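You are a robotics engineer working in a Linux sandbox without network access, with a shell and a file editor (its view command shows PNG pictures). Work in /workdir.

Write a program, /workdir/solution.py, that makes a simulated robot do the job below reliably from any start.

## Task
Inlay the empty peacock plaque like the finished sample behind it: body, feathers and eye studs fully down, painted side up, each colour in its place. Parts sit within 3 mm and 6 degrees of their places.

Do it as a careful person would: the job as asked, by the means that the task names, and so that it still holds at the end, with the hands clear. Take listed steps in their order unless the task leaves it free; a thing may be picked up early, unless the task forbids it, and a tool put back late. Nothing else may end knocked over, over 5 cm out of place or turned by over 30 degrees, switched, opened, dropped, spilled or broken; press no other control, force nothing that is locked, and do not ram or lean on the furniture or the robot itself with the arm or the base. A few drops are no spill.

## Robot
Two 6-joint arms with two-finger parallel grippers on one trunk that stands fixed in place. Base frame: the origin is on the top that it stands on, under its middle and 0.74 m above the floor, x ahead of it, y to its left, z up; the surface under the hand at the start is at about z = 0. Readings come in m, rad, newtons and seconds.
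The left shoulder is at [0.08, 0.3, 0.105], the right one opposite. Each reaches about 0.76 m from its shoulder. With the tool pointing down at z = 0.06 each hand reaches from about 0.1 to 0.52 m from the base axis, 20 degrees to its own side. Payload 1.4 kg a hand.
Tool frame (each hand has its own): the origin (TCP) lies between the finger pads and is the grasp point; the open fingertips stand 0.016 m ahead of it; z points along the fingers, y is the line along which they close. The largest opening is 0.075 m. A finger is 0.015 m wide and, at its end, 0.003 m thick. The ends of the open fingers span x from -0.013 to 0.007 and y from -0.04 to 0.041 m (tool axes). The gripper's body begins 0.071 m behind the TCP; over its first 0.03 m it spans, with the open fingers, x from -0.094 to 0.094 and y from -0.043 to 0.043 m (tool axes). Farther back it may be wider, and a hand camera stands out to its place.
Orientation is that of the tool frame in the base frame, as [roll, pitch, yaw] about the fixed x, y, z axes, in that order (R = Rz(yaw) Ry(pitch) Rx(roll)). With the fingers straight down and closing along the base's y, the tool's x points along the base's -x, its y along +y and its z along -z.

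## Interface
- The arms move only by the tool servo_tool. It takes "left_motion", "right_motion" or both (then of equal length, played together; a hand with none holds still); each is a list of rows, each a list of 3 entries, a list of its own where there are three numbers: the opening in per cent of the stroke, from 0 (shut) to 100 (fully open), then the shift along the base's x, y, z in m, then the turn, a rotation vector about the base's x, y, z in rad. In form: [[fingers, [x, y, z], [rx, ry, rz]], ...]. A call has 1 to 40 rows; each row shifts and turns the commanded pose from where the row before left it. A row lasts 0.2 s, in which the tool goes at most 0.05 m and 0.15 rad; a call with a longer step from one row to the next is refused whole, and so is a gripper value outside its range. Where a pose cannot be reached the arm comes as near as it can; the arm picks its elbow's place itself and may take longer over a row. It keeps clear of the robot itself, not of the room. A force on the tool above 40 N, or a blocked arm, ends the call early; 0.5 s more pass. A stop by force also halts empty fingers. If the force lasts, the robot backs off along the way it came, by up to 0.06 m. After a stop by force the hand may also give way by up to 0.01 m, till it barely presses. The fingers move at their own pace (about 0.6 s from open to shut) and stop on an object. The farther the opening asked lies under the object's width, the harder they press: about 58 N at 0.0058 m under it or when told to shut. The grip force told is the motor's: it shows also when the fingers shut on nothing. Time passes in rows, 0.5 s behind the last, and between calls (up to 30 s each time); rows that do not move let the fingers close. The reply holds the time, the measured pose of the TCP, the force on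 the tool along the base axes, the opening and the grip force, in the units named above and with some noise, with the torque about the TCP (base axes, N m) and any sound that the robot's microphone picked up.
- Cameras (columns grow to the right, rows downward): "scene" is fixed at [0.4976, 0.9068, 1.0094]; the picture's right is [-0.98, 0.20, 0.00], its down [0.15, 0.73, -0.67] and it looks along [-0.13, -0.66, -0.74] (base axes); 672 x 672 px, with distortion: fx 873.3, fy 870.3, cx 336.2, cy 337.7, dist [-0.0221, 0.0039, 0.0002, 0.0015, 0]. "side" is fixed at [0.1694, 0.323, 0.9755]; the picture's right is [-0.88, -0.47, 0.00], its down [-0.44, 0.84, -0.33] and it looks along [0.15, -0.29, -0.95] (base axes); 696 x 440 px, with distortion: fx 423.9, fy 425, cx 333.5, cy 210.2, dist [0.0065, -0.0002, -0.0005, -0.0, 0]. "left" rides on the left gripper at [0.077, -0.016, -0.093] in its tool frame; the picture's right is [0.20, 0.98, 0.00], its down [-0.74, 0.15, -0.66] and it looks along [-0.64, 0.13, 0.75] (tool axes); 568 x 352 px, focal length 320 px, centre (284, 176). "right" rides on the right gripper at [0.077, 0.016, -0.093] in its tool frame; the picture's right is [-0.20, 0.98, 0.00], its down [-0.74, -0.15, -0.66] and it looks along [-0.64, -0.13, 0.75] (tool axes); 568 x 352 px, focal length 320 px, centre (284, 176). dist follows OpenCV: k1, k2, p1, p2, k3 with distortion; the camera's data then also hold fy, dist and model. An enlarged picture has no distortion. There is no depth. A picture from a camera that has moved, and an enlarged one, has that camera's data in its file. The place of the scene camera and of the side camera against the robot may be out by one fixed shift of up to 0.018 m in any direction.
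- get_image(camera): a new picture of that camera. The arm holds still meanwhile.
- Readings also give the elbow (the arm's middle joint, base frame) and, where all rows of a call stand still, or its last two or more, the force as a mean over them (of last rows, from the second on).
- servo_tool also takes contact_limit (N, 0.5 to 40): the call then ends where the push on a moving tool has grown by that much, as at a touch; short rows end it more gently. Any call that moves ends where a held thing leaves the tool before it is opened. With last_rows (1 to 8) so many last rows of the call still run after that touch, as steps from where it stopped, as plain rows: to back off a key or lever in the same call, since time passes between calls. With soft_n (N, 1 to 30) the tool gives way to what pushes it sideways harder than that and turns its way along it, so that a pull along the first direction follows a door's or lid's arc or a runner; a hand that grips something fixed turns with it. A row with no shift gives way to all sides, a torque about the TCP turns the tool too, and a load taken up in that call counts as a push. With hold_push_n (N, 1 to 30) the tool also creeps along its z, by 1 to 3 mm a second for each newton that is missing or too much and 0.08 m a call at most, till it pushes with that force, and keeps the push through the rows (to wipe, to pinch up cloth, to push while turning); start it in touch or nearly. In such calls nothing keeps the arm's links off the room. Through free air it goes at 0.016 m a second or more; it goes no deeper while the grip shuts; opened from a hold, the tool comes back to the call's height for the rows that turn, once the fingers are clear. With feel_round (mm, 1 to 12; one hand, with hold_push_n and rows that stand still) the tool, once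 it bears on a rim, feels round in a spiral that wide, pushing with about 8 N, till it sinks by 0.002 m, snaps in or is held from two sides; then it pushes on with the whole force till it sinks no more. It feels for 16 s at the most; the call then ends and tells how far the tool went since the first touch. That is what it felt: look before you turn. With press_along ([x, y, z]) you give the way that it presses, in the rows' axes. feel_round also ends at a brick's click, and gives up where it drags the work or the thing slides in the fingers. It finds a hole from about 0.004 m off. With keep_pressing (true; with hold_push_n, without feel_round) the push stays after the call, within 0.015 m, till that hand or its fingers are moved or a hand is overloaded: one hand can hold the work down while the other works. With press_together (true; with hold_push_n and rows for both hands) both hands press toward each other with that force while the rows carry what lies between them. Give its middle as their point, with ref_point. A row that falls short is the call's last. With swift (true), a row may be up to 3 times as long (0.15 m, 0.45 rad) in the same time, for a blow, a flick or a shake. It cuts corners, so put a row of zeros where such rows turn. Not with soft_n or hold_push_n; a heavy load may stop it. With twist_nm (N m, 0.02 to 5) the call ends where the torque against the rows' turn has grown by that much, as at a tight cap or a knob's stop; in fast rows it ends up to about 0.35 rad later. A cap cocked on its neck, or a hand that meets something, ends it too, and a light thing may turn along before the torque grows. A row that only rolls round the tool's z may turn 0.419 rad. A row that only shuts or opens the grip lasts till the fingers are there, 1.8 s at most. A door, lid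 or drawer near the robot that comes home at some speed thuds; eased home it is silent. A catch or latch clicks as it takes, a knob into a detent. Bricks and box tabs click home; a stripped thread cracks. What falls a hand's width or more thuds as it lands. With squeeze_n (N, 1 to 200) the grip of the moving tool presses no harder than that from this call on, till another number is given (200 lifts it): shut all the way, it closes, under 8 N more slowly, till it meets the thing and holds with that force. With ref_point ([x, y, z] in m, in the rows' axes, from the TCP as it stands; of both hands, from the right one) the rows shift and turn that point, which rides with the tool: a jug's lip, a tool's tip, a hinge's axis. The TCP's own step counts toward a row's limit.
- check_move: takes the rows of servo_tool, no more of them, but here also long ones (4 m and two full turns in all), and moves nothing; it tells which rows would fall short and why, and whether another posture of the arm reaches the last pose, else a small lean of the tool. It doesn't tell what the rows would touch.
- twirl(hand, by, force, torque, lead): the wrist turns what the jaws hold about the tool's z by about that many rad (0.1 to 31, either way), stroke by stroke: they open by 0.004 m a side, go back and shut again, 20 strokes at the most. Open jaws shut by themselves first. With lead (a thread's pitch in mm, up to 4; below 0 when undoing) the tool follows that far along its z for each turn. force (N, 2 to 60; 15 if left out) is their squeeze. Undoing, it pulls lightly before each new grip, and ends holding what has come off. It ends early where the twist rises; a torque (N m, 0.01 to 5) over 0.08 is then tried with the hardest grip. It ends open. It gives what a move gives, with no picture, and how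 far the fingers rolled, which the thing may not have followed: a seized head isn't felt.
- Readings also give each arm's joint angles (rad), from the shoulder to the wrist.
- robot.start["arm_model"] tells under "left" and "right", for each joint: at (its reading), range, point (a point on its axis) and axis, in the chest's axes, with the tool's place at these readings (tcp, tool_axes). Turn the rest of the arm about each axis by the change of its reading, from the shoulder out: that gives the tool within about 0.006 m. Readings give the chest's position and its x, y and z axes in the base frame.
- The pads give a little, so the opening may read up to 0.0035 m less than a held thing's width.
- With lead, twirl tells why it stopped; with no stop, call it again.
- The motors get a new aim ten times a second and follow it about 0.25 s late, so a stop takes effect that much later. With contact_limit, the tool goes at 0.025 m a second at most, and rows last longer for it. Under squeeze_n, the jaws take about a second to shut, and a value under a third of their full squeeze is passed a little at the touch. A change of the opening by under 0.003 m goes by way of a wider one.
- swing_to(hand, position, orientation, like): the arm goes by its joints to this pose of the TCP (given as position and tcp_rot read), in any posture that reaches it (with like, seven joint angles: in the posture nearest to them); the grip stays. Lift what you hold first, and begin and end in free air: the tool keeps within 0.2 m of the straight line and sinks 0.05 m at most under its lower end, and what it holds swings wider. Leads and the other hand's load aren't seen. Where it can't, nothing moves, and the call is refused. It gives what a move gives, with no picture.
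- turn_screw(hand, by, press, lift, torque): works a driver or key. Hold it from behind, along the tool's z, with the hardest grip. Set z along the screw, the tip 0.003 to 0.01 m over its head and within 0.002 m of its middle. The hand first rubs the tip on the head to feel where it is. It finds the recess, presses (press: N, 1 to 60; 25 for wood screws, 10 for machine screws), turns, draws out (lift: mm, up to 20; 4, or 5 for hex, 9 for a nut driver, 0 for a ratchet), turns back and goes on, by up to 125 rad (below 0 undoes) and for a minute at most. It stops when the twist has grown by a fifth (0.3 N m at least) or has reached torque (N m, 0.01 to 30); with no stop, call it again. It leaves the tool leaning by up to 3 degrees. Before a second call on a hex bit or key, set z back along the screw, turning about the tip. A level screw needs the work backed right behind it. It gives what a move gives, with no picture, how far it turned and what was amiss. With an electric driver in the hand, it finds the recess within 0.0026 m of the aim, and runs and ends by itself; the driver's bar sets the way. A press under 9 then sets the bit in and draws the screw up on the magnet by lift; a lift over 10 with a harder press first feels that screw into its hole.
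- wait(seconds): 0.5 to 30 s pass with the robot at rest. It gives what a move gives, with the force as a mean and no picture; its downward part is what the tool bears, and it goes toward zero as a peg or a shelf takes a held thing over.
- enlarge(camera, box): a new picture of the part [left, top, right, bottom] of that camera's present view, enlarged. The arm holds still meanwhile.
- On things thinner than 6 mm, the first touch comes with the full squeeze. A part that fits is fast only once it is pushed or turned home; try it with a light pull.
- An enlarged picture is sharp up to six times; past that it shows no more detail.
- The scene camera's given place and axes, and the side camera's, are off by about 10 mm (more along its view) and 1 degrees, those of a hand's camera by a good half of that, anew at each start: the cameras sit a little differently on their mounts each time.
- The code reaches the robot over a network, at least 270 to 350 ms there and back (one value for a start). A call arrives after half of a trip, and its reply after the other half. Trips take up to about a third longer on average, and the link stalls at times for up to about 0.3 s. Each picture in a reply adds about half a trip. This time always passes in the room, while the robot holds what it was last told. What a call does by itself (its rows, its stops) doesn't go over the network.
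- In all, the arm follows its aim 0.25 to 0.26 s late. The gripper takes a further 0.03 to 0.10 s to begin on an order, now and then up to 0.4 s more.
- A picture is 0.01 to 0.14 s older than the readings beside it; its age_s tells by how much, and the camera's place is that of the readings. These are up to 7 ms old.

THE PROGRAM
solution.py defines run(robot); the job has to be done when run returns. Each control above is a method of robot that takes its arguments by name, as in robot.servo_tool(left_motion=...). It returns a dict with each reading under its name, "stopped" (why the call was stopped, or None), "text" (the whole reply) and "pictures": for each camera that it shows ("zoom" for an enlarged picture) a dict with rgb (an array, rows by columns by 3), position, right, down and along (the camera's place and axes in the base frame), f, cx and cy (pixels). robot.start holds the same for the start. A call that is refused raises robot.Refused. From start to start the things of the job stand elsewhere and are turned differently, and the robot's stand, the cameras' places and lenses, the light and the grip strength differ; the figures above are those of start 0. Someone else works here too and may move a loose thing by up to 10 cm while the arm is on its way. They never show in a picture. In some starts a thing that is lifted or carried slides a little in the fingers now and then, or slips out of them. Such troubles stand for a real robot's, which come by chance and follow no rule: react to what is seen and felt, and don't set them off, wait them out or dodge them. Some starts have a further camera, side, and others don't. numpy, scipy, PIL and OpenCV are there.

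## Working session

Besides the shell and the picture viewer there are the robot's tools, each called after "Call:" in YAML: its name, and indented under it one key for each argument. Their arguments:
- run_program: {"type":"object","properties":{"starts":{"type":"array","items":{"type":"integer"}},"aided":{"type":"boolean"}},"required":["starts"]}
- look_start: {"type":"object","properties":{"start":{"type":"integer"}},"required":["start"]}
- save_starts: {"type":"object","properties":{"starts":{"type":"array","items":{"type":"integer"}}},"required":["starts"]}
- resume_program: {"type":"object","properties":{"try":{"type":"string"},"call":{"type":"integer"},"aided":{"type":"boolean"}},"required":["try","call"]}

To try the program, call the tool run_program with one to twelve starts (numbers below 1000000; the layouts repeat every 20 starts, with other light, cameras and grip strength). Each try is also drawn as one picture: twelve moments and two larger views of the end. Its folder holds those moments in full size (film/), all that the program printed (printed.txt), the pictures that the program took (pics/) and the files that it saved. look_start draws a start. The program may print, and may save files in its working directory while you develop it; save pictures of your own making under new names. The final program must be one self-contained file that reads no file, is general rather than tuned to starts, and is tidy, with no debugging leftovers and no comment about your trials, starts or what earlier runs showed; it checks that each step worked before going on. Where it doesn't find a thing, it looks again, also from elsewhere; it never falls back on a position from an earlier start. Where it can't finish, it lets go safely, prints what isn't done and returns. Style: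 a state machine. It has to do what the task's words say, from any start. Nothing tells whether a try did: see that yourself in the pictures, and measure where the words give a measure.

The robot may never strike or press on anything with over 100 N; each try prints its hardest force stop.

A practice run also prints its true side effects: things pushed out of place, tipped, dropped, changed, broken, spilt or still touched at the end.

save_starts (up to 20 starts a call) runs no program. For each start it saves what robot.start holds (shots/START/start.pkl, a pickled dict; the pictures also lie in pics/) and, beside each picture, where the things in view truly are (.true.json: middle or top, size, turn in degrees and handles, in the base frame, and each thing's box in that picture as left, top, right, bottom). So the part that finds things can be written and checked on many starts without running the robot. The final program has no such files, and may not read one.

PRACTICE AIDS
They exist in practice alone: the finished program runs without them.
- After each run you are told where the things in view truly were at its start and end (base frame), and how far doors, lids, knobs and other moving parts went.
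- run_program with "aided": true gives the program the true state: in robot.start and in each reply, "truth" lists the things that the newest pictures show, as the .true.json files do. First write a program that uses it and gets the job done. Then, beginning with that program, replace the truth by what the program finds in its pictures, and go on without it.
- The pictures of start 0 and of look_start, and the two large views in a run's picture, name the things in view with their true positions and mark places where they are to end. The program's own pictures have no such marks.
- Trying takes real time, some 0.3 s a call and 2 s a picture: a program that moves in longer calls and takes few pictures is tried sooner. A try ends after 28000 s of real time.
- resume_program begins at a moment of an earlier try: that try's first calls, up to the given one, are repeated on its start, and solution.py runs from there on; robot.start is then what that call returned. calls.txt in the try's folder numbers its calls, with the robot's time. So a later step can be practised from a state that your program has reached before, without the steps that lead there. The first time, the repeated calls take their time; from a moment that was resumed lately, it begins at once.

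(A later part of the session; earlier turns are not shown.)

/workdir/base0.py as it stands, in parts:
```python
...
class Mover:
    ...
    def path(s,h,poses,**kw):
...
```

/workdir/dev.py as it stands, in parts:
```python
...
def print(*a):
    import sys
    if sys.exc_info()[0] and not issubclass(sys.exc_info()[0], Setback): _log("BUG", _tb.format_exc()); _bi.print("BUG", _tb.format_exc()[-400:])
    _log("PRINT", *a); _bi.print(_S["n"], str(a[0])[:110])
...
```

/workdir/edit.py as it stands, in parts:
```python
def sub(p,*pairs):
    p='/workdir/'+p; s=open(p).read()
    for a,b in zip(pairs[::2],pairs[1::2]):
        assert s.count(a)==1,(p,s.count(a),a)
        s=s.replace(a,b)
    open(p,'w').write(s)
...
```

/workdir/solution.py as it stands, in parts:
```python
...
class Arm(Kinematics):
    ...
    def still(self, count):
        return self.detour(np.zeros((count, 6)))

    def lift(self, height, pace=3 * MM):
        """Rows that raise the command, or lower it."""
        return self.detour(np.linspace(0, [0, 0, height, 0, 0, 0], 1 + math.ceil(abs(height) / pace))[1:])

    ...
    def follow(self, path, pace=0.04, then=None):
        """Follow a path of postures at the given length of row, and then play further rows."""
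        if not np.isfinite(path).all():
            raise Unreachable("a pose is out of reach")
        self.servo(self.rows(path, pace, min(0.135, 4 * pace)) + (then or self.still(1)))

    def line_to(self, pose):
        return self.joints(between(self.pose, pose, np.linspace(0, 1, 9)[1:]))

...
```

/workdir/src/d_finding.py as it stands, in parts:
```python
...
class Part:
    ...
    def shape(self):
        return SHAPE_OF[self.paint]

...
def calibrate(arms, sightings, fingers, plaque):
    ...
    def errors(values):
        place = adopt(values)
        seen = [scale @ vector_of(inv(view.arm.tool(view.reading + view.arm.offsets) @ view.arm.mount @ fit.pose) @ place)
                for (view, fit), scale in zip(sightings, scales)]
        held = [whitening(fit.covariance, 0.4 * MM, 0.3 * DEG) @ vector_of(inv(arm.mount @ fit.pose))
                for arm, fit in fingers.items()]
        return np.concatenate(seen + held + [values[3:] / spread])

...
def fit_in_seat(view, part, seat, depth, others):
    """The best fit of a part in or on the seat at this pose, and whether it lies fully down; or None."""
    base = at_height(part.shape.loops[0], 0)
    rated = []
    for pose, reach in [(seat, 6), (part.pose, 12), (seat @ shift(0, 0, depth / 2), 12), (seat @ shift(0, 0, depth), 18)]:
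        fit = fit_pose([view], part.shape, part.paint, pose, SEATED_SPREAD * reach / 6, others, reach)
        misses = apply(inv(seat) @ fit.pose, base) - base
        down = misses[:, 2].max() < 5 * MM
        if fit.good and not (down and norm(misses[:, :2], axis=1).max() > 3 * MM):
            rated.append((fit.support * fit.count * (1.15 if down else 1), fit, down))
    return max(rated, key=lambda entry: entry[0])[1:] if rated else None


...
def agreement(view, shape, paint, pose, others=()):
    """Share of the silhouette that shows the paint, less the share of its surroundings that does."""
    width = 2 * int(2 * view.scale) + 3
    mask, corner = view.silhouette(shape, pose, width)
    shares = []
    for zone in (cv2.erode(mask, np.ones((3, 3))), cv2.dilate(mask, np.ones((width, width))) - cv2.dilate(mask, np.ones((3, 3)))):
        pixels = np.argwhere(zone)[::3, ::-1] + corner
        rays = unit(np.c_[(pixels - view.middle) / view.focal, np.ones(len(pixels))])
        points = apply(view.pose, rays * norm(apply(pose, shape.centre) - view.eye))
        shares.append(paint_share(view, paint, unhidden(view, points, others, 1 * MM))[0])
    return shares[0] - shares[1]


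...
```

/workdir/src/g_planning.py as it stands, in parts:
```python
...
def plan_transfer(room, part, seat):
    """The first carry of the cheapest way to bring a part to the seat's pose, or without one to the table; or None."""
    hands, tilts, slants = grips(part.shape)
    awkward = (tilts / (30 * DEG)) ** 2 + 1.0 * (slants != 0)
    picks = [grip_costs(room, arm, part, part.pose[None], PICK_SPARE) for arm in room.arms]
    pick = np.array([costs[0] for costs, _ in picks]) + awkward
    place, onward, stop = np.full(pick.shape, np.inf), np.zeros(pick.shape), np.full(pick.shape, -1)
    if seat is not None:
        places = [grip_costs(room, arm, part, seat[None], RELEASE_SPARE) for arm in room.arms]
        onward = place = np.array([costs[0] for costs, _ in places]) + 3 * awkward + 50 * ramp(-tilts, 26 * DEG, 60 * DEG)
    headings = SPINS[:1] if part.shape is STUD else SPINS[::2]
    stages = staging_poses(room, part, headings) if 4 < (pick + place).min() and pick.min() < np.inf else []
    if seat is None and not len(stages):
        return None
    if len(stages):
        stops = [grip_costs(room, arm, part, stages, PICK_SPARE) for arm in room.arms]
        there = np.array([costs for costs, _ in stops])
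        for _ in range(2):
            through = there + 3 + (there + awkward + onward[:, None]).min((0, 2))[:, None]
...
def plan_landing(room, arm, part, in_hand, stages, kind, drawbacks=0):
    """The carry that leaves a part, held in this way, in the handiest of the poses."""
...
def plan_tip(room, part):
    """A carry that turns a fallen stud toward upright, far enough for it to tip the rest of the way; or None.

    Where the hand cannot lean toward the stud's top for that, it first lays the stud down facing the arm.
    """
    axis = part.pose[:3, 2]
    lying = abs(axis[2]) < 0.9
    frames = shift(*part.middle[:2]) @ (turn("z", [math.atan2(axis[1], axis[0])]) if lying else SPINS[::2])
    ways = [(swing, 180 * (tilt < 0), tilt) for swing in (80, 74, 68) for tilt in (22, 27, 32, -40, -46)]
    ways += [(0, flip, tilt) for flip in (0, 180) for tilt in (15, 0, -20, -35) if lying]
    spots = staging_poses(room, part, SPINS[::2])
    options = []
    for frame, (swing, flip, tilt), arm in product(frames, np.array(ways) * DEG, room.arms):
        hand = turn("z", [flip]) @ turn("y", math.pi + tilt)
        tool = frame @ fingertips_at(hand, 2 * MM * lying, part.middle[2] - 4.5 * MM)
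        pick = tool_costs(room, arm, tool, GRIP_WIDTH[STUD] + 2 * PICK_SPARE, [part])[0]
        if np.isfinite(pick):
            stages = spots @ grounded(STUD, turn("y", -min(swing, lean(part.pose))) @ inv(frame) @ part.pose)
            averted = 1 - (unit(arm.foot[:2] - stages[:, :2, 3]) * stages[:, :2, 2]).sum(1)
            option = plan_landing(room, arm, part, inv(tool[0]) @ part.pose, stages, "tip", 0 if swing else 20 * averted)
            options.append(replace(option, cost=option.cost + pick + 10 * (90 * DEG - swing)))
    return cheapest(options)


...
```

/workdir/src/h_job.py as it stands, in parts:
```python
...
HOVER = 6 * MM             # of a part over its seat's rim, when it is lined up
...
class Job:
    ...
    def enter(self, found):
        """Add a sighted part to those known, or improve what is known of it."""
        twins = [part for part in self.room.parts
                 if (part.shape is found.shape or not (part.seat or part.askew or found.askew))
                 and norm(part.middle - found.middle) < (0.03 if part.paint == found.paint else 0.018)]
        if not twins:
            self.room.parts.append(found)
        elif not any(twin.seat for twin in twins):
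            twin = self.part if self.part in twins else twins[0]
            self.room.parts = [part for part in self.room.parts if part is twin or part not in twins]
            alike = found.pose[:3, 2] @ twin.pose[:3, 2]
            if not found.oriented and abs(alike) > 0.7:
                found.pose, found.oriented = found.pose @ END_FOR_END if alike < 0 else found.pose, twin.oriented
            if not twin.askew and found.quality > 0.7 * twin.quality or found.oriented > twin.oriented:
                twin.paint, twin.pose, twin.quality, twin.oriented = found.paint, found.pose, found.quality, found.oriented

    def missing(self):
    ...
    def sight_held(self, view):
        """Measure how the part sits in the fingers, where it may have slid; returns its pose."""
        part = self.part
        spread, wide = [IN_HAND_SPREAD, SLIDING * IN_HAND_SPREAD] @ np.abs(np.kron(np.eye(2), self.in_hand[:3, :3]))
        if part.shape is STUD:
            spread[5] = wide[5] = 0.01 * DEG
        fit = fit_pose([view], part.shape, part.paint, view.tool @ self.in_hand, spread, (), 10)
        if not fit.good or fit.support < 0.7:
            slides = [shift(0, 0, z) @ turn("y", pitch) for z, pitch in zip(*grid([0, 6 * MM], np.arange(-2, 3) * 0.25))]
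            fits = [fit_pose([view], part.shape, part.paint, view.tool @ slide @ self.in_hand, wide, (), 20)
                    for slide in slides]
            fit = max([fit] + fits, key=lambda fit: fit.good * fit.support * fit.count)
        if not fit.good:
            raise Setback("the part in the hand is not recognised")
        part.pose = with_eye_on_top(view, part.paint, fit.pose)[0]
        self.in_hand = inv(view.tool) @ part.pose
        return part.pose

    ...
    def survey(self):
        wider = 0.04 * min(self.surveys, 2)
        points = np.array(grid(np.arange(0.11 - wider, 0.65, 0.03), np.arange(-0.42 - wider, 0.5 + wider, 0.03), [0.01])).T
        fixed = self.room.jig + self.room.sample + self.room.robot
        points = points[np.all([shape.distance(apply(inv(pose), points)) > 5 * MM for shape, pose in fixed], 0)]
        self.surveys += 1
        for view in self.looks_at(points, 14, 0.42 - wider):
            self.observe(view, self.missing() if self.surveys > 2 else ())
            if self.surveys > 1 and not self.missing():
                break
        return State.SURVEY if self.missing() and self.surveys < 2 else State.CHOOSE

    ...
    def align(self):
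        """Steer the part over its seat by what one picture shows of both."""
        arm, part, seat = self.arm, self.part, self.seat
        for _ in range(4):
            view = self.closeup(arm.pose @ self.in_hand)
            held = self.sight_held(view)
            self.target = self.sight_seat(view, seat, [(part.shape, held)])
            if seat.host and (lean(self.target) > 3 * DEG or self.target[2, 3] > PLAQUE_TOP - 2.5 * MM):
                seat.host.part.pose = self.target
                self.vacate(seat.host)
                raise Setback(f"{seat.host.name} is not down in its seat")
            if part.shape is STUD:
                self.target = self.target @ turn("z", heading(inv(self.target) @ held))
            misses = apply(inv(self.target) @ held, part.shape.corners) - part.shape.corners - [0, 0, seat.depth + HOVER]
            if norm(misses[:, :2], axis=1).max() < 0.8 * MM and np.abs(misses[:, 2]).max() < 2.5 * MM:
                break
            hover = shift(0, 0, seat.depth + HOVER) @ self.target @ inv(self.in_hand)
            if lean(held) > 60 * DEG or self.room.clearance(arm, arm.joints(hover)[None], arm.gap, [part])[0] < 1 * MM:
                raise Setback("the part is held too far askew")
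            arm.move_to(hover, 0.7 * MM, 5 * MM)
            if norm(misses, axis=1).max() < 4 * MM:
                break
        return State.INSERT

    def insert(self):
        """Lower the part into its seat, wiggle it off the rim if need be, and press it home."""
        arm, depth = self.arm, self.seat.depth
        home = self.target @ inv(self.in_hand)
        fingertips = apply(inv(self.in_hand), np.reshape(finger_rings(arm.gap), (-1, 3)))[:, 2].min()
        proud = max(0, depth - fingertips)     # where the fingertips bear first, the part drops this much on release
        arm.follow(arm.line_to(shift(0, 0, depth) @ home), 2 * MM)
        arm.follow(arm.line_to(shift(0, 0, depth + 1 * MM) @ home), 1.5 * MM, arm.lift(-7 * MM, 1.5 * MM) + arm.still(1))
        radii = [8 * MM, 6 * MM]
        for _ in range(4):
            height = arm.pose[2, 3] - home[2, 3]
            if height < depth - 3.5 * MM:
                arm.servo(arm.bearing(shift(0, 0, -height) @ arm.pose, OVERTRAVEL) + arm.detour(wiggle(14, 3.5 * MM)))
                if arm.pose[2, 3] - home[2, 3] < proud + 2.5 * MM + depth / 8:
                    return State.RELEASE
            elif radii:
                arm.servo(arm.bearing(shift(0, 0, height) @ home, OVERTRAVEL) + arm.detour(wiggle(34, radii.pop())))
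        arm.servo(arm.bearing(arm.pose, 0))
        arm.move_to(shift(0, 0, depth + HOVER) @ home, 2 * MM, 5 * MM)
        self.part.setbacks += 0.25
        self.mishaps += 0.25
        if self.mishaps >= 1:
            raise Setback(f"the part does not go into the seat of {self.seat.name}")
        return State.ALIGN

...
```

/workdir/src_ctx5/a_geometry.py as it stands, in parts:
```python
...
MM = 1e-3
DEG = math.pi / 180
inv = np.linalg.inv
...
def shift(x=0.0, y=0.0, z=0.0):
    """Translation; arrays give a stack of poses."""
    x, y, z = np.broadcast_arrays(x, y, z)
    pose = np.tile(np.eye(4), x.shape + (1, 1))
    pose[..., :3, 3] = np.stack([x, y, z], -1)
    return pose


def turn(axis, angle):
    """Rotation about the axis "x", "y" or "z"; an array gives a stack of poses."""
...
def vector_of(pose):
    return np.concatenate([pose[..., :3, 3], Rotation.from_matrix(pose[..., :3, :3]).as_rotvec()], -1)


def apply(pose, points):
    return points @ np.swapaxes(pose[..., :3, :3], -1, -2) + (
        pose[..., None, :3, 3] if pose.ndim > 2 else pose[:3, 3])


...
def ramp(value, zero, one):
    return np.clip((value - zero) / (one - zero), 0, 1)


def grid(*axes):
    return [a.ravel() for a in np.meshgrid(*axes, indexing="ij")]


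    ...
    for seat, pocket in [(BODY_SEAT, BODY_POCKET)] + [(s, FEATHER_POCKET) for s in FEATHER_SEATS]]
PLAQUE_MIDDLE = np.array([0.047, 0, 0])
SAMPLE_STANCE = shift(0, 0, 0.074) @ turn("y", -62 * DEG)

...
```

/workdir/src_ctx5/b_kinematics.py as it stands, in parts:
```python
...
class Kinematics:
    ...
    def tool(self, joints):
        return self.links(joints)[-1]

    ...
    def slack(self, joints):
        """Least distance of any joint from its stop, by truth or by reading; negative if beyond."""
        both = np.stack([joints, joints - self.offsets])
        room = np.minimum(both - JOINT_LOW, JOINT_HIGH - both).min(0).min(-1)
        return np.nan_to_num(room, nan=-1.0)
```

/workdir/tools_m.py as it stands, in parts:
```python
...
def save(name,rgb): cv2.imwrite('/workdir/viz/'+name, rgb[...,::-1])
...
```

```bash
cd /workdir && cat edit.py && cp -r src src_ctx6 && python3 - <<'E'
from edit import sub
sub('src/a_geometry.py','PLAQUE_MIDDLE = np.array([0.047, 0, 0])\n','')
sub('src/b_kinematics.py','by truth or by reading; negative if beyond.','as it stands or as it is read; negative if beyond.')
sub('src/d_finding.py','''        seen = [scale @ vector_of(inv(view.arm.tool(view.reading + view.arm.offsets) @ view.arm.mount @ fit.pose) @ place)
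                for (view, fit), scale in zip(sightings, scales)]
''','''        cameras = [view.arm.tool(view.reading + view.arm.offsets) @ view.arm.mount for view, _ in sightings]
        seen = [scale @ vector_of(inv(camera @ fit.pose) @ place)
                for camera, (_, fit), scale in zip(cameras, sightings, scales)]
''','''    for pose, reach in [(seat, 6), (part.pose, 12), (seat @ shift(0, 0, depth / 2), 12), (seat @ shift(0, 0, depth), 18)]:
''','''    guesses = [(seat, 6), (part.pose, 12), (seat @ shift(0, 0, depth / 2), 12), (seat @ shift(0, 0, depth), 18)]
    for pose, reach in guesses:
''','''    shares = []
    for zone in (cv2.erode(mask, np.ones((3, 3))), cv2.dilate(mask, np.ones((width, width))) - cv2.dilate(mask, np.ones((3, 3)))):
''','''    surroundings = cv2.dilate(mask, np.ones((width, width))) - cv2.dilate(mask, np.ones((3, 3)))
    shares = []
    for zone in (cv2.erode(mask, np.ones((3, 3))), surroundings):
''')
sub('src/g_planning.py','''        onward = place = np.array([costs[0] for costs, _ in places]) + 3 * awkward + 50 * ramp(-tilts, 26 * DEG, 60 * DEG)
''','''        leaning_back = ramp(-tilts, 26 * DEG, 60 * DEG)
        onward = place = np.array([costs[0] for costs, _ in places]) + 3 * awkward + 50 * leaning_back
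''','''            option = plan_landing(room, arm, part, inv(tool[0]) @ part.pose, stages, "tip", 0 if swing else 20 * averted)
''','''            in_hand = inv(tool[0]) @ part.pose
            option = plan_landing(room, arm, part, in_hand, stages, "tip", 0 if swing else 20 * averted)
''')
sub('src/h_job.py','''                twin.paint, twin.pose, twin.quality, twin.oriented = found.paint, found.pose, found.quality, found.oriented
''','''                twin.paint, twin.pose = found.paint, found.pose
                twin.quality, twin.oriented = found.quality, found.oriented
''','''            slides = [shift(0, 0, z) @ turn("y", pitch) for z, pitch in zip(*grid([0, 6 * MM], np.arange(-2, 3) * 0.25))]
''','''            slides = [shift(0, 0, z) @ turn("y", pitch) for z, pitch in product([0, 6 * MM], np.arange(-2, 3) * 0.25)]
''','''        points = np.array(grid(np.arange(0.11 - wider, 0.65, 0.03), np.arange(-0.42 - wider, 0.5 + wider, 0.03), [0.01])).T
''','''        ahead, across = np.arange(0.11 - wider, 0.65, 0.03), np.arange(-0.42 - wider, 0.5 + wider, 0.03)
        points = np.array(grid(ahead, across, [0.01])).T
''','''            misses = apply(inv(self.target) @ held, part.shape.corners) - part.shape.corners - [0, 0, seat.depth + HOVER]
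''','''            lined_up = part.shape.corners + [0, 0, seat.depth + HOVER]
            misses = apply(inv(self.target) @ held, part.shape.corners) - lined_up
''','''        arm.follow(arm.line_to(shift(0, 0, depth + 1 * MM) @ home), 1.5 * MM, arm.lift(-7 * MM, 1.5 * MM) + arm.still(1))
''','''        lowering = arm.lift(-7 * MM, 1.5 * MM) + arm.still(1)
        arm.follow(arm.line_to(shift(0, 0, depth + 1 * MM) @ home), 1.5 * MM, lowering)
''')
E
python3 build.py final && python3 unused.py && python3 -c "import solution" && md5sum solution.py
```

```text
def sub(p,*pairs):
    p='/workdir/'+p; s=open(p).read()
    for a,b in zip(pairs[::2],pairs[1::2]):
        assert s.count(a)==1,(p,s.count(a),a)
        s=s.replace(a,b)
    open(p,'w').write(s)
def cut(p,first,last,new):
    """replace from the text first up to (not including) the text last"""
    p='/workdir/'+p; s=open(p).read(); assert s.count(first)==1,(s.count(first),first)
    i=s.index(first); j=s.index(last,i+1) if last else len(s); open(p,'w').write(s[:i]+new+s[j:])
never loaded: [('survey', 1856), ('choose', 1871), ('examine', 1898), ('approach', 1909), ('drag', 1941), ('unhook', 1953), ('carry', 1987), ('set_down', 1996), ('align', 2018), ('insert', 2043), ('release', 2069), ('check', 2073), ('search', 2098), ('recover', 2113), ('abandon', 2138), ('inspect', 2156), ('finish', 2203), ('_', 556)]
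hides {'margin', 'eye'}
long lines []
[]
1c2c3aa103a5d6958e139d98a0b314b8  solution.py
```

Call:
run_program:
  starts: [300,301,302,303,304,305,306,307,308,309]

```text
start 300: the program ran to its end; ended at 1150 s after 503 calls; force stops 0; side effects: none; picture: runs/027_start300/film.png
truly, at the start (base frame, m): peacock body middle [0.51, -0.184, 0.01], turned -79.0 degrees; tail feather middle [0.497, 0.356, 0.01], turned -11.0 degrees; eye stud middle [0.613, -0.164, 0.016], turned -127.0 degrees; tail feather middle [0.392, -0.159, 0.01], turned -10.0 degrees; eye stud middle [0.337, -0.28, 0.016], turned -71.0 degrees; tail feather middle [0.159, 0.248, 0.01], turned -153.0 degrees; eye stud middle [0.31, -0.166, 0.016], turned -117.0 degrees; tail feather middle [0.213, -0.195, 0.01], turned 154.0 degrees; eye stud middle [0.59, -0.249, 0.016], turned -97.0 degrees; tail feather middle [0.408, 0.341, 0.01], turned 17.0 degrees; eye stud middle [0.25, -0.289, 0.016], turned -54.0 degrees; tail feather middle [0.312, 0.387, 0.01], turned 25.0 degrees; eye stud middle [0.423, -0.345, 0.016], turned -126.0 degrees; empty peacock plaque middle [0.364, 0.08, 0.02], turned -90.0 degrees; plaque jig middle [0.364, 0.08, 0.009], turned -90.0 degrees; lotus petal middle [0.413, 0.533, 0.053], turned -90.0 degrees
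truly, at the end (base frame, m): peacock body middle [0.311, 0.079, 0.03], turned -91.0 degrees; tail feather middle [0.335, 0.179, 0.03], turned -11.0 degrees; eye stud middle [0.338, 0.191, 0.036], turned -47.0 degrees; tail feather middle [0.385, 0.153, 0.03], turned -43.0 degrees; eye stud middle [0.426, 0.048, 0.036], turned -147.0 degrees; tail feather middle [0.384, 0.004, 0.03], turned -138.0 degrees; eye stud middle [0.336, -0.031, 0.036], turned -103.0 degrees; tail feather middle [0.414, 0.051, 0.03], turned -106.0 degrees; eye stud middle [0.394, 0.162, 0.036], turned 13.0 degrees; tail feather middle [0.414, 0.106, 0.03], turned -74.0 degrees; eye stud middle [0.393, -0.006, 0.036], turned 95.0 degrees; tail feather middle [0.334, -0.019, 0.03], turned -170.0 degrees; eye stud middle [0.426, 0.109, 0.036], turned 26.0 degrees; lotus petal middle [0.293, 0.499, 0.053], turned -90.0 degrees; lotus petal middle [0.293, 0.575, 0.053], turned -90.0 degrees; lotus petal middle [0.413, 0.533, 0.053], turned -90.0 degrees

start 301: the program ran to its end; ended at 1138 s after 477 calls; force stops 0; side effects: none; picture: runs/027_start301/film.png
truly, at the start (base frame, m): peacock body middle [0.498, -0.06, 0.01], turned -117.0 degrees; tail feather middle [0.503, 0.425, 0.01], turned 50.0 degrees; eye stud middle [0.524, -0.154, 0.016], turned -69.0 degrees; tail feather middle [0.345, -0.088, 0.01], turned -154.0 degrees; eye stud middle [0.234, -0.13, 0.016], turned -62.0 degrees; tail feather middle [0.162, 0.443, 0.01], turned 8.0 degrees; eye stud middle [0.413, -0.106, 0.016], turned -91.0 degrees; tail feather middle [0.189, -0.039, 0.01], turned -162.0 degrees; eye stud middle [0.594, -0.165, 0.016], turned 41.0 degrees; tail feather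 middle [0.404, 0.441, 0.01], turned 0.0 degrees; eye stud middle [0.117, -0.163, 0.016], turned 0.0 degrees; tail feather middle [0.249, 0.458, 0.01], turned -9.0 degrees; eye stud middle [0.267, -0.078, 0.016], turned -103.0 degrees; empty peacock plaque middle [0.364, 0.18, 0.02], turned -90.0 degrees; plaque jig middle [0.364, 0.18, 0.009], turned -90.0 degrees; finished sample middle [0.586, 0.187, 0.121], turned -89.0 degrees
truly, at the end (base frame, m): peacock body middle [0.31, 0.181, 0.03], turned -90.0 degrees; tail feather middle [0.413, 0.153, 0.03], turned -106.0 degrees; eye stud middle [0.392, 0.097, 0.036], turned -41.0 degrees; tail feather middle [0.384, 0.255, 0.03], turned -42.0 degrees; eye stud middle [0.392, 0.264, 0.036], turned -116.0 degrees; tail feather middle [0.384, 0.106, 0.03], turned -138.0 degrees; eye stud middle [0.338, 0.07, 0.036], turned 132.0 degrees; tail feather middle [0.334, 0.28, 0.03], turned -10.0 degrees; eye stud middle [0.425, 0.15, 0.036], turned 100.0 degrees; tail feather middle [0.413, 0.208, 0.03], turned -74.0 degrees; eye stud middle [0.336, 0.292, 0.036], turned -14.0 degrees; tail feather middle [0.335, 0.082, 0.03], turned -170.0 degrees; eye stud middle [0.425, 0.212, 0.036], turned -24.0 degrees; lotus petal middle [0.293, 0.599, 0.053], turned -90.0 degrees; lotus petal middle [0.293, 0.675, 0.053], turned -90.0 degrees; lotus petal middle [0.413, 0.633, 0.053], turned -90.0 degrees

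start 302: the program ran to its end; ended at 1128 s after 481 calls; force stops 0; side effects: none; picture: runs/027_start302/film.png
truly, at the start (base frame, m): peacock body middle [0.549, -0.223, 0.01], turned -89.0 degrees; tail feather middle [0.542, 0.315, 0.01], turned 24.0 degrees; eye stud middle [0.464, -0.253, 0.016], turned -72.0 degrees; tail feather middle [0.378, -0.227, 0.01], turned 82.0 degrees; eye stud middle [0.265, -0.311, 0.016], turned -62.0 degrees; tail feather middle [0.145, 0.284, 0.01], turned 1.0 degrees; eye stud middle [0.361, -0.286, 0.016], turned -107.0 degrees; tail feather middle [0.137, -0.139, 0.01], turned -31.0 degrees; eye stud middle [0.471, -0.373, 0.016], turned -91.0 degrees; tail feather middle [0.441, 0.301, 0.01], turned -174.0 degrees; eye stud middle [0.208, -0.335, 0.016], turned -59.0 degrees; tail feather middle [0.284, 0.274, 0.01], turned -9.0 degrees; eye stud middle [0.429, -0.303, 0.016], turned 132.0 degrees; lotus petal middle [0.293, 0.449, 0.053], turned -90.0 degrees; lotus petal middle [0.413, 0.483, 0.053], turned -90.0 degrees; petal rack middle [0.347, 0.525, 0.014], turned -90.0 degrees
truly, at the end (base frame, m): peacock body middle [0.311, 0.03, 0.03], turned -90.0 degrees; tail feather middle [0.335, 0.129, 0.03], turned -10.0 degrees; eye stud middle [0.338, 0.142, 0.036], turned -4.0 degrees; tail feather middle [0.334, -0.069, 0.03], turned -170.0 degrees; eye stud middle [0.425, 0.0, 0.036], turned -136.0 degrees; tail feather middle [0.414, 0.058, 0.03], turned -74.0 degrees; eye stud middle [0.426, 0.062, 0.036], turned -123.0 degrees; tail feather middle [0.413, 0.003, 0.03], turned -106.0 degrees; eye stud middle [0.393, 0.114, 0.036], turned 108.0 degrees; tail feather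 middle [0.384, -0.044, 0.03], turned -138.0 degrees; eye stud middle [0.393, -0.054, 0.036], turned -90.0 degrees; tail feather middle [0.385, 0.105, 0.03], turned -42.0 degrees; eye stud middle [0.336, -0.081, 0.036], turned 172.0 degrees; lotus petal middle [0.293, 0.449, 0.053], turned -90.0 degrees; lotus petal middle [0.293, 0.525, 0.053], turned -90.0 degrees; lotus petal middle [0.413, 0.483, 0.053], turned -90.0 degrees
grip: the fingers did not close on the part

start 303: the program ran to its end; ended at 1098 s after 483 calls; force stops 0; side effects: none; picture: runs/027_start303/film.png
truly, at the start (base frame, m): peacock body middle [0.607, -0.113, 0.01], turned -86.0 degrees; tail feather middle [0.514, 0.367, 0.01], turned -21.0 degrees; eye stud middle [0.442, -0.145, 0.016], turned -51.0 degrees; tail feather middle [0.34, -0.202, 0.01], turned -163.0 degrees; eye stud middle [0.465, -0.241, 0.016], turned 29.0 degrees; tail feather middle [0.226, 0.329, 0.01], turned -146.0 degrees; eye stud middle [0.522, -0.172, 0.016], turned -61.0 degrees; tail feather middle [0.16, -0.075, 0.01], turned -109.0 degrees; eye stud middle [0.526, -0.24, 0.016], turned -74.0 degrees; tail feather middle [0.418, 0.357, 0.01], turned 11.0 degrees; eye stud middle [0.269, -0.305, 0.016], turned -121.0 degrees; tail feather middle [0.321, 0.371, 0.01], turned -21.0 degrees; eye stud middle [0.43, -0.285, 0.016], turned -68.0 degrees; lotus petal middle [0.293, 0.499, 0.053], turned -90.0 degrees; empty peacock plaque middle [0.364, 0.08, 0.02], turned -90.0 degrees; plaque jig middle [0.364, 0.08, 0.009], turned -90.0 degrees
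truly, at the end (base frame, m): peacock body middle [0.311, 0.079, 0.03], turned -90.0 degrees; tail feather middle [0.414, 0.051, 0.03], turned -106.0 degrees; eye stud middle [0.337, 0.192, 0.036], turned 41.0 degrees; tail feather middle [0.334, -0.019, 0.03], turned -170.0 degrees; eye stud middle [0.392, 0.163, 0.036], turned 134.0 degrees; tail feather middle [0.414, 0.107, 0.03], turned -74.0 degrees; eye stud middle [0.335, -0.031, 0.036], turned 67.0 degrees; tail feather middle [0.335, 0.179, 0.03], turned -10.0 degrees; eye stud middle [0.427, 0.047, 0.036], turned 174.0 degrees; tail feather middle [0.385, 0.005, 0.03], turned -138.0 degrees; eye stud middle [0.393, -0.004, 0.036], turned 24.0 degrees; tail feather middle [0.385, 0.154, 0.03], turned -42.0 degrees; eye stud middle [0.426, 0.111, 0.036], turned 142.0 degrees; lotus petal middle [0.293, 0.499, 0.053], turned -90.0 degrees; lotus petal middle [0.293, 0.575, 0.053], turned -90.0 degrees; lotus petal middle [0.413, 0.533, 0.053], turned -90.0 degrees
the purple part is not down in the seat of feather 2

start 304: the program ran to its end; ended at 1266 s after 513 calls; force stops 0; side effects: none; picture: runs/027_start304/film.png
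truly, at the start (base frame, m): peacock body middle [0.425, -0.066, 0.01], turned 37.0 degrees; tail feather middle [0.47, 0.491, 0.01], turned -1.0 degrees; eye stud middle [0.575, -0.034, 0.016], turned -62.0 degrees; tail feather middle [0.338, -0.106, 0.01], turned -179.0 degrees; eye stud middle [0.319, -0.203, 0.016], turned -135.0 degrees; tail feather middle [0.147, 0.457, 0.01], turned 78.0 degrees; eye stud middle [0.505, -0.111, 0.016], turned -81.0 degrees; tail feather middle [0.183, -0.074, 0.01], turned -160.0 degrees; eye stud middle [0.351, -0.257, 0.016], turned -102.0 degrees; tail feather middle [0.395, 0.435, 0.01], turned -1.0 degrees; eye stud middle [0.263, -0.152, 0.016], turned -84.0 degrees; tail feather middle [0.276, 0.415, 0.01], turned -37.0 degrees; eye stud middle [0.451, -0.164, 0.016], turned 46.0 degrees; empty peacock plaque middle [0.364, 0.18, 0.02], turned -90.0 degrees; plaque jig middle [0.364, 0.18, 0.009], turned -90.0 degrees; finished sample middle [0.637, 0.232, 0.121], turned -91.0 degrees
truly, at the end (base frame, m): peacock body middle [0.311, 0.181, 0.03], turned -90.0 degrees; tail feather middle [0.415, 0.154, 0.03], turned -106.0 degrees; eye stud middle [0.394, 0.097, 0.036], turned -6.0 degrees; tail feather middle [0.384, 0.255, 0.03], turned -42.0 degrees; eye stud middle [0.392, 0.264, 0.036], turned -23.0 degrees; tail feather middle [0.386, 0.106, 0.03], turned -137.0 degrees; eye stud middle [0.339, 0.07, 0.036], turned -53.0 degrees; tail feather middle [0.334, 0.279, 0.03], turned -10.0 degrees; eye stud middle [0.428, 0.151, 0.036], turned -11.0 degrees; tail feather middle [0.415, 0.209, 0.03], turned -74.0 degrees; eye stud middle [0.336, 0.292, 0.036], turned -120.0 degrees; tail feather middle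 [0.336, 0.082, 0.03], turned -170.0 degrees; eye stud middle [0.427, 0.213, 0.036], turned -144.0 degrees; lotus petal middle [0.293, 0.599, 0.053], turned -90.0 degrees; lotus petal middle [0.293, 0.675, 0.053], turned -90.0 degrees; lotus petal middle [0.413, 0.633, 0.053], turned -90.0 degrees
insert: the right arm fell short of a pose

start 305: the program ran to its end; ended at 1187 s after 489 calls; force stops 0; side effects: none; picture: runs/027_start305/film.png
truly, at the start (base frame, m): peacock body middle [0.419, -0.12, 0.01], turned -91.0 degrees; tail feather middle [0.555, 0.402, 0.01], turned -14.0 degrees; eye stud middle [0.527, -0.186, 0.016], turned -89.0 degrees; tail feather middle [0.326, -0.137, 0.01], turned -177.0 degrees; eye stud middle [0.299, -0.288, 0.016], turned -115.0 degrees; tail feather middle [0.165, 0.397, 0.01], turned -17.0 degrees; eye stud middle [0.488, -0.17, 0.016], turned -87.0 degrees; tail feather middle [0.159, -0.002, 0.01], turned -172.0 degrees; eye stud middle [0.587, -0.196, 0.016], turned 83.0 degrees; tail feather middle [0.478, 0.396, 0.01], turned 16.0 degrees; eye stud middle [0.365, -0.246, 0.016], turned -153.0 degrees; tail feather middle [0.291, 0.364, 0.01], turned 3.0 degrees; eye stud middle [0.458, -0.268, 0.016], turned -96.0 degrees; empty peacock plaque middle [0.364, 0.13, 0.02], turned -90.0 degrees; plaque jig middle [0.364, 0.13, 0.009], turned -90.0 degrees; finished sample middle [0.629, 0.152, 0.121], turned -83.0 degrees
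truly, at the end (base frame, m): peacock body middle [0.31, 0.131, 0.03], turned -90.0 degrees; tail feather middle [0.413, 0.103, 0.03], turned -105.0 degrees; eye stud middle [0.392, 0.048, 0.036], turned -64.0 degrees; tail feather middle [0.333, 0.032, 0.03], turned -171.0 degrees; eye stud middle [0.391, 0.215, 0.036], turned 9.0 degrees; tail feather middle [0.412, 0.159, 0.03], turned -74.0 degrees; eye stud middle [0.335, 0.02, 0.036], turned -62.0 degrees; tail feather middle [0.333, 0.23, 0.03], turned -10.0 degrees; eye stud middle [0.425, 0.1, 0.036], turned 113.0 degrees; tail feather middle [0.383, 0.057, 0.03], turned -138.0 degrees; eye stud middle [0.336, 0.242, 0.036], turned -42.0 degrees; tail feather middle [0.383, 0.206, 0.03], turned -42.0 degrees; eye stud middle [0.424, 0.162, 0.036], turned 25.0 degrees; lotus petal middle [0.293, 0.549, 0.053], turned -90.0 degrees; lotus petal middle [0.293, 0.625, 0.053], turned -90.0 degrees; lotus petal middle [0.413, 0.583, 0.053], turned -90.0 degrees
grip: the fingers did not close on the part

start 306: the program ran to its end; ended at 923 s after 399 calls; force stops 0; side effects: none; picture: runs/027_start306/film.png
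truly, at the start (base frame, m): peacock body middle [0.623, -0.134, 0.01], turned 154.0 degrees; tail feather middle [0.496, 0.336, 0.01], turned 16.0 degrees; eye stud middle [0.517, -0.267, 0.016], turned -100.0 degrees; tail feather middle [0.464, -0.216, 0.01], turned 172.0 degrees; eye stud middle [0.356, -0.367, 0.016], turned -116.0 degrees; tail feather middle [0.226, 0.288, 0.01], turned -4.0 degrees; eye stud middle [0.408, -0.206, 0.016], turned -114.0 degrees; tail feather middle [0.328, -0.22, 0.01], turned -146.0 degrees; eye stud middle [0.515, -0.365, 0.016], turned 11.0 degrees; tail feather middle [0.42, 0.313, 0.01], turned 0.0 degrees; eye stud middle [0.225, -0.294, 0.016], turned -98.0 degrees; tail feather middle [0.349, 0.301, 0.01], turned 5.0 degrees; eye stud middle [0.292, -0.34, 0.016], turned -65.0 degrees; lotus petal middle [0.293, 0.449, 0.053], turned -90.0 degrees; lotus petal middle [0.413, 0.483, 0.053], turned -90.0 degrees; petal rack middle [0.347, 0.525, 0.014], turned -90.0 degrees
truly, at the end (base frame, m): peacock body middle [0.311, 0.029, 0.03], turned -90.0 degrees; tail feather middle [0.335, 0.128, 0.03], turned -10.0 degrees; eye stud middle [0.337, 0.141, 0.036], turned -51.0 degrees; tail feather middle [0.334, -0.07, 0.03], turned -170.0 degrees; eye stud middle [0.426, -0.002, 0.036], turned 67.0 degrees; tail feather middle [0.384, -0.045, 0.03], turned -138.0 degrees; eye stud middle [0.336, -0.082, 0.036], turned -85.0 degrees; tail feather middle [0.414, 0.001, 0.03], turned -106.0 degrees; eye stud middle [0.394, 0.113, 0.036], turned -76.0 degrees; tail feather middle [0.414, 0.057, 0.03], turned -74.0 degrees; eye stud middle [0.392, -0.055, 0.036], turned -114.0 degrees; tail feather middle [0.385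, 0.104, 0.03], turned -42.0 degrees; eye stud middle [0.426, 0.061, 0.036], turned -124.0 degrees; lotus petal middle [0.293, 0.449, 0.053], turned -90.0 degrees; lotus petal middle [0.293, 0.525, 0.053], turned -90.0 degrees; lotus petal middle [0.293, 0.601, 0.053], turned -90.0 degrees
the yellow part is not where it was

start 307: the program ran to its end; ended at 1056 s after 455 calls; force stops 0; side effects: none; picture: runs/027_start307/film.png
truly, at the start (base frame, m): peacock body middle [0.561, -0.167, 0.01], turned -143.0 degrees; tail feather middle [0.481, 0.304, 0.01], turned 25.0 degrees; eye stud middle [0.47, -0.293, 0.016], turned -65.0 degrees; tail feather middle [0.399, -0.214, 0.01], turned 169.0 degrees; eye stud middle [0.371, -0.352, 0.016], turned 78.0 degrees; tail feather middle [0.228, 0.308, 0.01], turned 11.0 degrees; eye stud middle [0.313, -0.225, 0.016], turned -128.0 degrees; tail feather middle [0.163, -0.117, 0.01], turned 174.0 degrees; eye stud middle [0.485, -0.343, 0.016], turned -120.0 degrees; tail feather middle [0.402, 0.274, 0.01], turned 0.0 degrees; eye stud middle [0.15, -0.303, 0.016], turned -55.0 degrees; tail feather middle [0.338, 0.342, 0.01], turned -6.0 degrees; eye stud middle [0.548, -0.258, 0.016], turned -170.0 degrees; lotus petal middle [0.293, 0.449, 0.053], turned -90.0 degrees; lotus petal middle [0.413, 0.483, 0.053], turned -90.0 degrees; petal rack middle [0.347, 0.525, 0.014], turned -90.0 degrees
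truly, at the end (base frame, m): peacock body middle [0.311, 0.031, 0.03], turned -90.0 degrees; tail feather middle [0.335, 0.13, 0.03], turned -9.0 degrees; eye stud middle [0.337, 0.142, 0.036], turned -1.0 degrees; tail feather middle [0.336, -0.069, 0.03], turned -170.0 degrees; eye stud middle [0.426, -0.001, 0.036], turned -118.0 degrees; tail feather middle [0.414, 0.058, 0.03], turned -75.0 degrees; eye stud middle [0.337, -0.081, 0.036], turned -104.0 degrees; tail feather middle [0.414, 0.002, 0.03], turned -106.0 degrees; eye stud middle [0.393, 0.113, 0.036], turned 1.0 degrees; tail feather middle [0.385, -0.044, 0.03], turned -138.0 degrees; eye stud middle [0.394, -0.054, 0.036], turned 124.0 degrees; tail feather middle [0.384, 0.105, 0.03], turned -43.0 degrees; eye stud middle [0.427, 0.062, 0.036], turned 101.0 degrees; lotus petal middle [0.293, 0.449, 0.053], turned -90.0 degrees; lotus petal middle [0.293, 0.525, 0.053], turned -90.0 degrees; lotus petal middle [0.413, 0.483, 0.053], turned -90.0 degrees
grip: the right arm fell short of a pose
the orange part is not where it was

start 308: the program ran to its end; ended at 977 s after 416 calls; force stops 0; side effects: none; picture: runs/027_start308/film.png
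truly, at the start (base frame, m): peacock body middle [0.43, -0.176, 0.01], turned -130.0 degrees; tail feather middle [0.57, 0.344, 0.01], turned 20.0 degrees; eye stud middle [0.522, -0.138, 0.016], turned -22.0 degrees; tail feather middle [0.343, -0.194, 0.01], turned 179.0 degrees; eye stud middle [0.459, -0.26, 0.016], turned -99.0 degrees; tail feather middle [0.205, 0.317, 0.01], turned 22.0 degrees; eye stud middle [0.325, -0.272, 0.016], turned -118.0 degrees; tail feather middle [0.273, -0.187, 0.01], turned 173.0 degrees; eye stud middle [0.549, -0.296, 0.016], turned -125.0 degrees; tail feather middle [0.423, 0.381, 0.01], turned 29.0 degrees; eye stud middle [0.166, -0.196, 0.016], turned -110.0 degrees; tail feather middle [0.312, 0.327, 0.01], turned -8.0 degrees; eye stud middle [0.363, -0.339, 0.016], turned -110.0 degrees; lotus petal middle [0.293, 0.499, 0.053], turned -90.0 degrees; empty peacock plaque middle [0.364, 0.08, 0.02], turned -90.0 degrees; lotus petal middle [0.413, 0.533, 0.053], turned -90.0 degrees
truly, at the end (base frame, m): peacock body middle [0.31, 0.079, 0.03], turned -90.0 degrees; tail feather middle [0.333, 0.178, 0.03], turned -10.0 degrees; eye stud middle [0.392, -0.005, 0.036], turned 7.0 degrees; tail feather middle [0.334, -0.02, 0.03], turned -170.0 degrees; eye stud middle [0.425, 0.049, 0.036], turned 128.0 degrees; tail feather middle [0.413, 0.107, 0.03], turned -74.0 degrees; eye stud middle [0.424, 0.11, 0.036], turned 51.0 degrees; tail feather middle [0.413, 0.052, 0.03], turned -106.0 degrees; eye stud middle [0.391, 0.163, 0.036], turned 102.0 degrees; tail feather middle [0.384, 0.005, 0.03], turned -138.0 degrees; eye stud middle [0.335, 0.19, 0.036], turned -117.0 degrees; tail feather middle [0.383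, 0.154, 0.03], turned -42.0 degrees; eye stud middle [0.337, -0.033, 0.036], turned -66.0 degrees; lotus petal middle [0.293, 0.499, 0.053], turned -90.0 degrees; lotus petal middle [0.413, 0.533, 0.053], turned -90.0 degrees; petal rack middle [0.347, 0.575, 0.014], turned -90.0 degrees

start 309: the program ran to its end; ended at 1104 s after 468 calls; force stops 0; side effects: none; picture: runs/027_start309/film.png
truly, at the start (base frame, m): peacock body middle [0.511, -0.136, 0.01], turned -78.0 degrees; tail feather middle [0.494, 0.411, 0.01], turned 18.0 degrees; eye stud middle [0.536, -0.07, 0.016], turned -80.0 degrees; tail feather middle [0.355, -0.12, 0.01], turned -138.0 degrees; eye stud middle [0.267, -0.15, 0.016], turned -93.0 degrees; tail feather middle [0.184, 0.334, 0.01], turned 25.0 degrees; eye stud middle [0.335, -0.236, 0.016], turned -64.0 degrees; tail feather middle [0.126, -0.036, 0.01], turned 146.0 degrees; eye stud middle [0.513, -0.292, 0.016], turned 61.0 degrees; tail feather middle [0.394, 0.416, 0.01], turned -3.0 degrees; eye stud middle [0.141, -0.174, 0.016], turned -101.0 degrees; tail feather middle [0.313, 0.405, 0.01], turned 6.0 degrees; eye stud middle [0.439, -0.281, 0.016], turned 26.0 degrees; empty peacock plaque middle [0.364, 0.13, 0.02], turned -90.0 degrees; plaque jig middle [0.364, 0.13, 0.009], turned -90.0 degrees; finished sample middle [0.637, 0.244, 0.121], turned -91.0 degrees
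truly, at the end (base frame, m): peacock body middle [0.31, 0.131, 0.03], turned -90.0 degrees; tail feather middle [0.333, 0.229, 0.03], turned -10.0 degrees; eye stud middle [0.391, 0.047, 0.036], turned -54.0 degrees; tail feather middle [0.383, 0.206, 0.03], turned -42.0 degrees; eye stud middle [0.393, 0.215, 0.036], turned -104.0 degrees; tail feather middle [0.383, 0.056, 0.03], turned -139.0 degrees; eye stud middle [0.425, 0.163, 0.036], turned 25.0 degrees; tail feather middle [0.413, 0.102, 0.03], turned -106.0 degrees; eye stud middle [0.425, 0.099, 0.036], turned -134.0 degrees; tail feather middle [0.413, 0.159, 0.03], turned -74.0 degrees; eye stud middle [0.336, 0.242, 0.036], turned -126.0 degrees; tail feather middle [0.334, 0.032, 0.03], turned -170.0 degrees; eye stud middle [0.336, 0.02, 0.036], turned 5.0 degrees; lotus petal middle [0.293, 0.549, 0.053], turned -90.0 degrees; lotus petal middle [0.293, 0.625, 0.053], turned -90.0 degrees; lotus petal middle [0.413, 0.583, 0.053], turned -90.0 degrees
grip: the hand met something
```

```bash
cd /workdir && ls runs/027_start300 runs/027_start300/film && ls runs/027_start300/pics | tail -8 && python3 -c "
from PIL import Image
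import glob
for f in sorted(glob.glob('runs/027_start300/film/*')): print(f, Image.open(f).size)
print(Image.open('runs/027_start300/film.png').size)"
```

```text
runs/027_start300:
calls.txt
film
film.png
pics
printed.txt
solution.py

runs/027_start300/film:
00_0s.png
01_37s.png
02_78s.png
03_123s.png
04_186s.png
05_262s.png
06_410s.png
07_567s.png
08_743s.png
09_871s.png
10_1028s.png
11_1150s.png
543_zoom.json
543_zoom.png
554_zoom.json
554_zoom.png
556_left.json
556_left.png
558_left.json
558_left.png
runs/027_start300/film/00_0s.png (640, 400)
runs/027_start300/film/01_37s.png (640, 400)
runs/027_start300/film/02_78s.png (640, 400)
runs/027_start300/film/03_123s.png (640, 400)
runs/027_start300/film/04_186s.png (640, 400)
runs/027_start300/film/05_262s.png (640, 400)
runs/027_start300/film/06_410s.png (640, 400)
runs/027_start300/film/07_567s.png (640, 400)
runs/027_start300/film/08_743s.png (640, 400)
runs/027_start300/film/09_871s.png (640, 400)
runs/027_start300/film/10_1028s.png (640, 400)
runs/027_start300/film/11_1150s.png (640, 400)
(1280, 1000)
```

View /workdir/runs/027_start300/film.png

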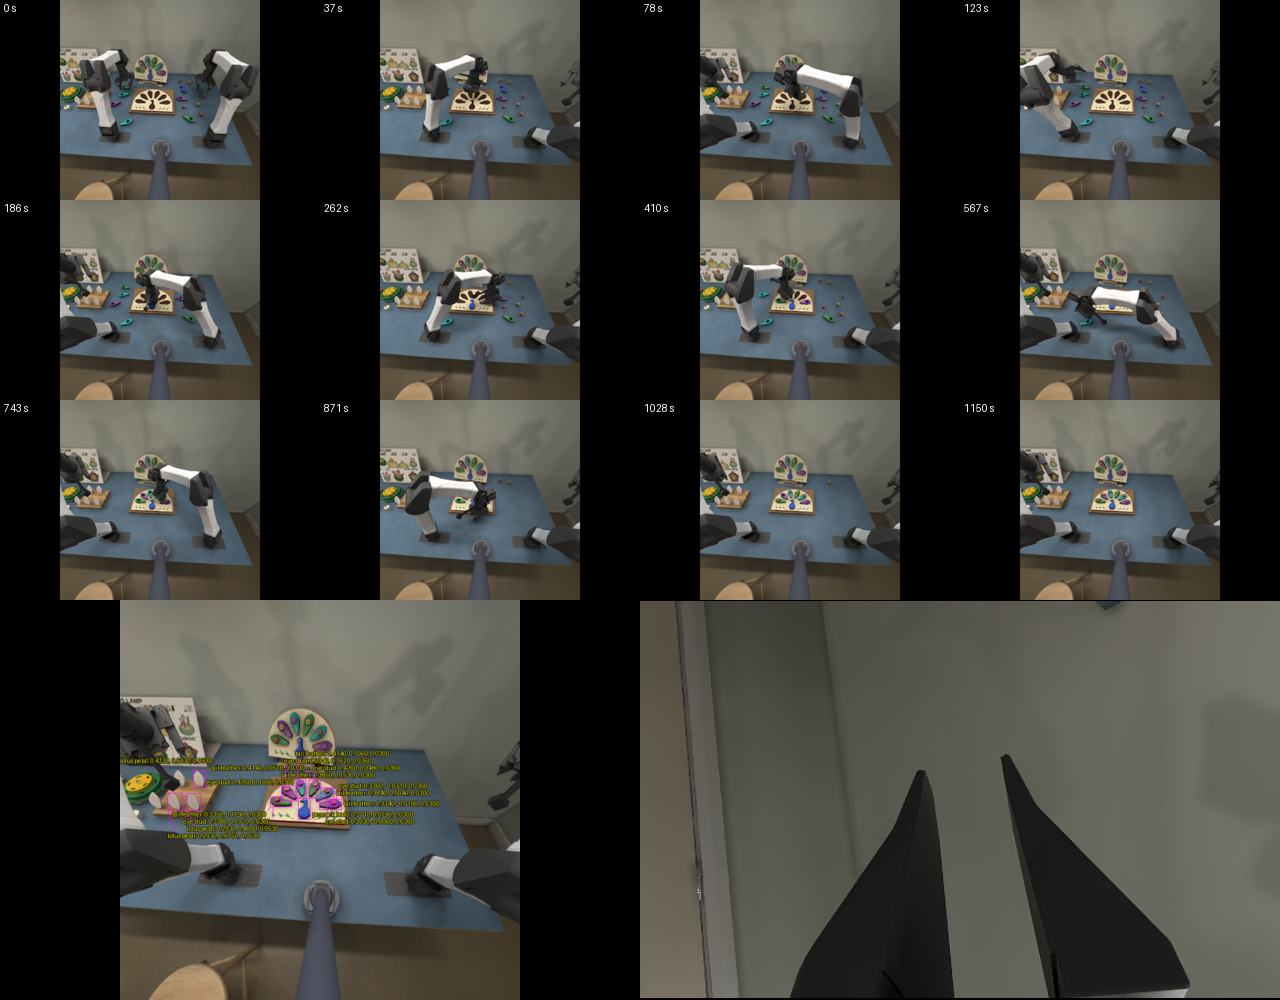

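```bash
cd /workdir && ls runs/027_start300/pics | wc -l && cat > ends.py <<'E'
"""ends.py NAME RUNGLOB... : end frame crop + last hand pictures"""
import sys,glob,os
from PIL import Image,ImageDraw
name=sys.argv[1]
runs=[r for g in sys.argv[2:] for r in sorted(glob.glob('runs/'+g))]
W,H=426,264
sheet=Image.new('RGB',(3*W+0,H*len(runs)))
for i,r in enumerate(runs):
    f=sorted(glob.glob(r+'/film/11_*'))[0]
    im=Image.open(f).convert('RGB').crop((225,90,405,250)).resize((int(H*180/160),H),Image.LANCZOS)
    sheet.paste(im,(0,i*H))
    pics=sorted((p for p in glob.glob(r+'/pics/*.png') if 'zoom' not in p),key=lambda p:int(os.path.basename(p).split('_')[0]))
    for j,p in enumerate(pics[-2:]):
        sheet.paste(Image.open(p).convert('RGB').resize((W,H),Image.LANCZOS),((j+1)*W,i*H))
    ImageDraw.Draw(sheet).text((305,i*H+4),r[5:],fill='yellow')
sheet.save('viz/'+name+'.png')
E
python3 ends.py f27a '027_start30[0-4]' && python3 ends.py f27b '027_start30[5-9]'
```

```text
204
```

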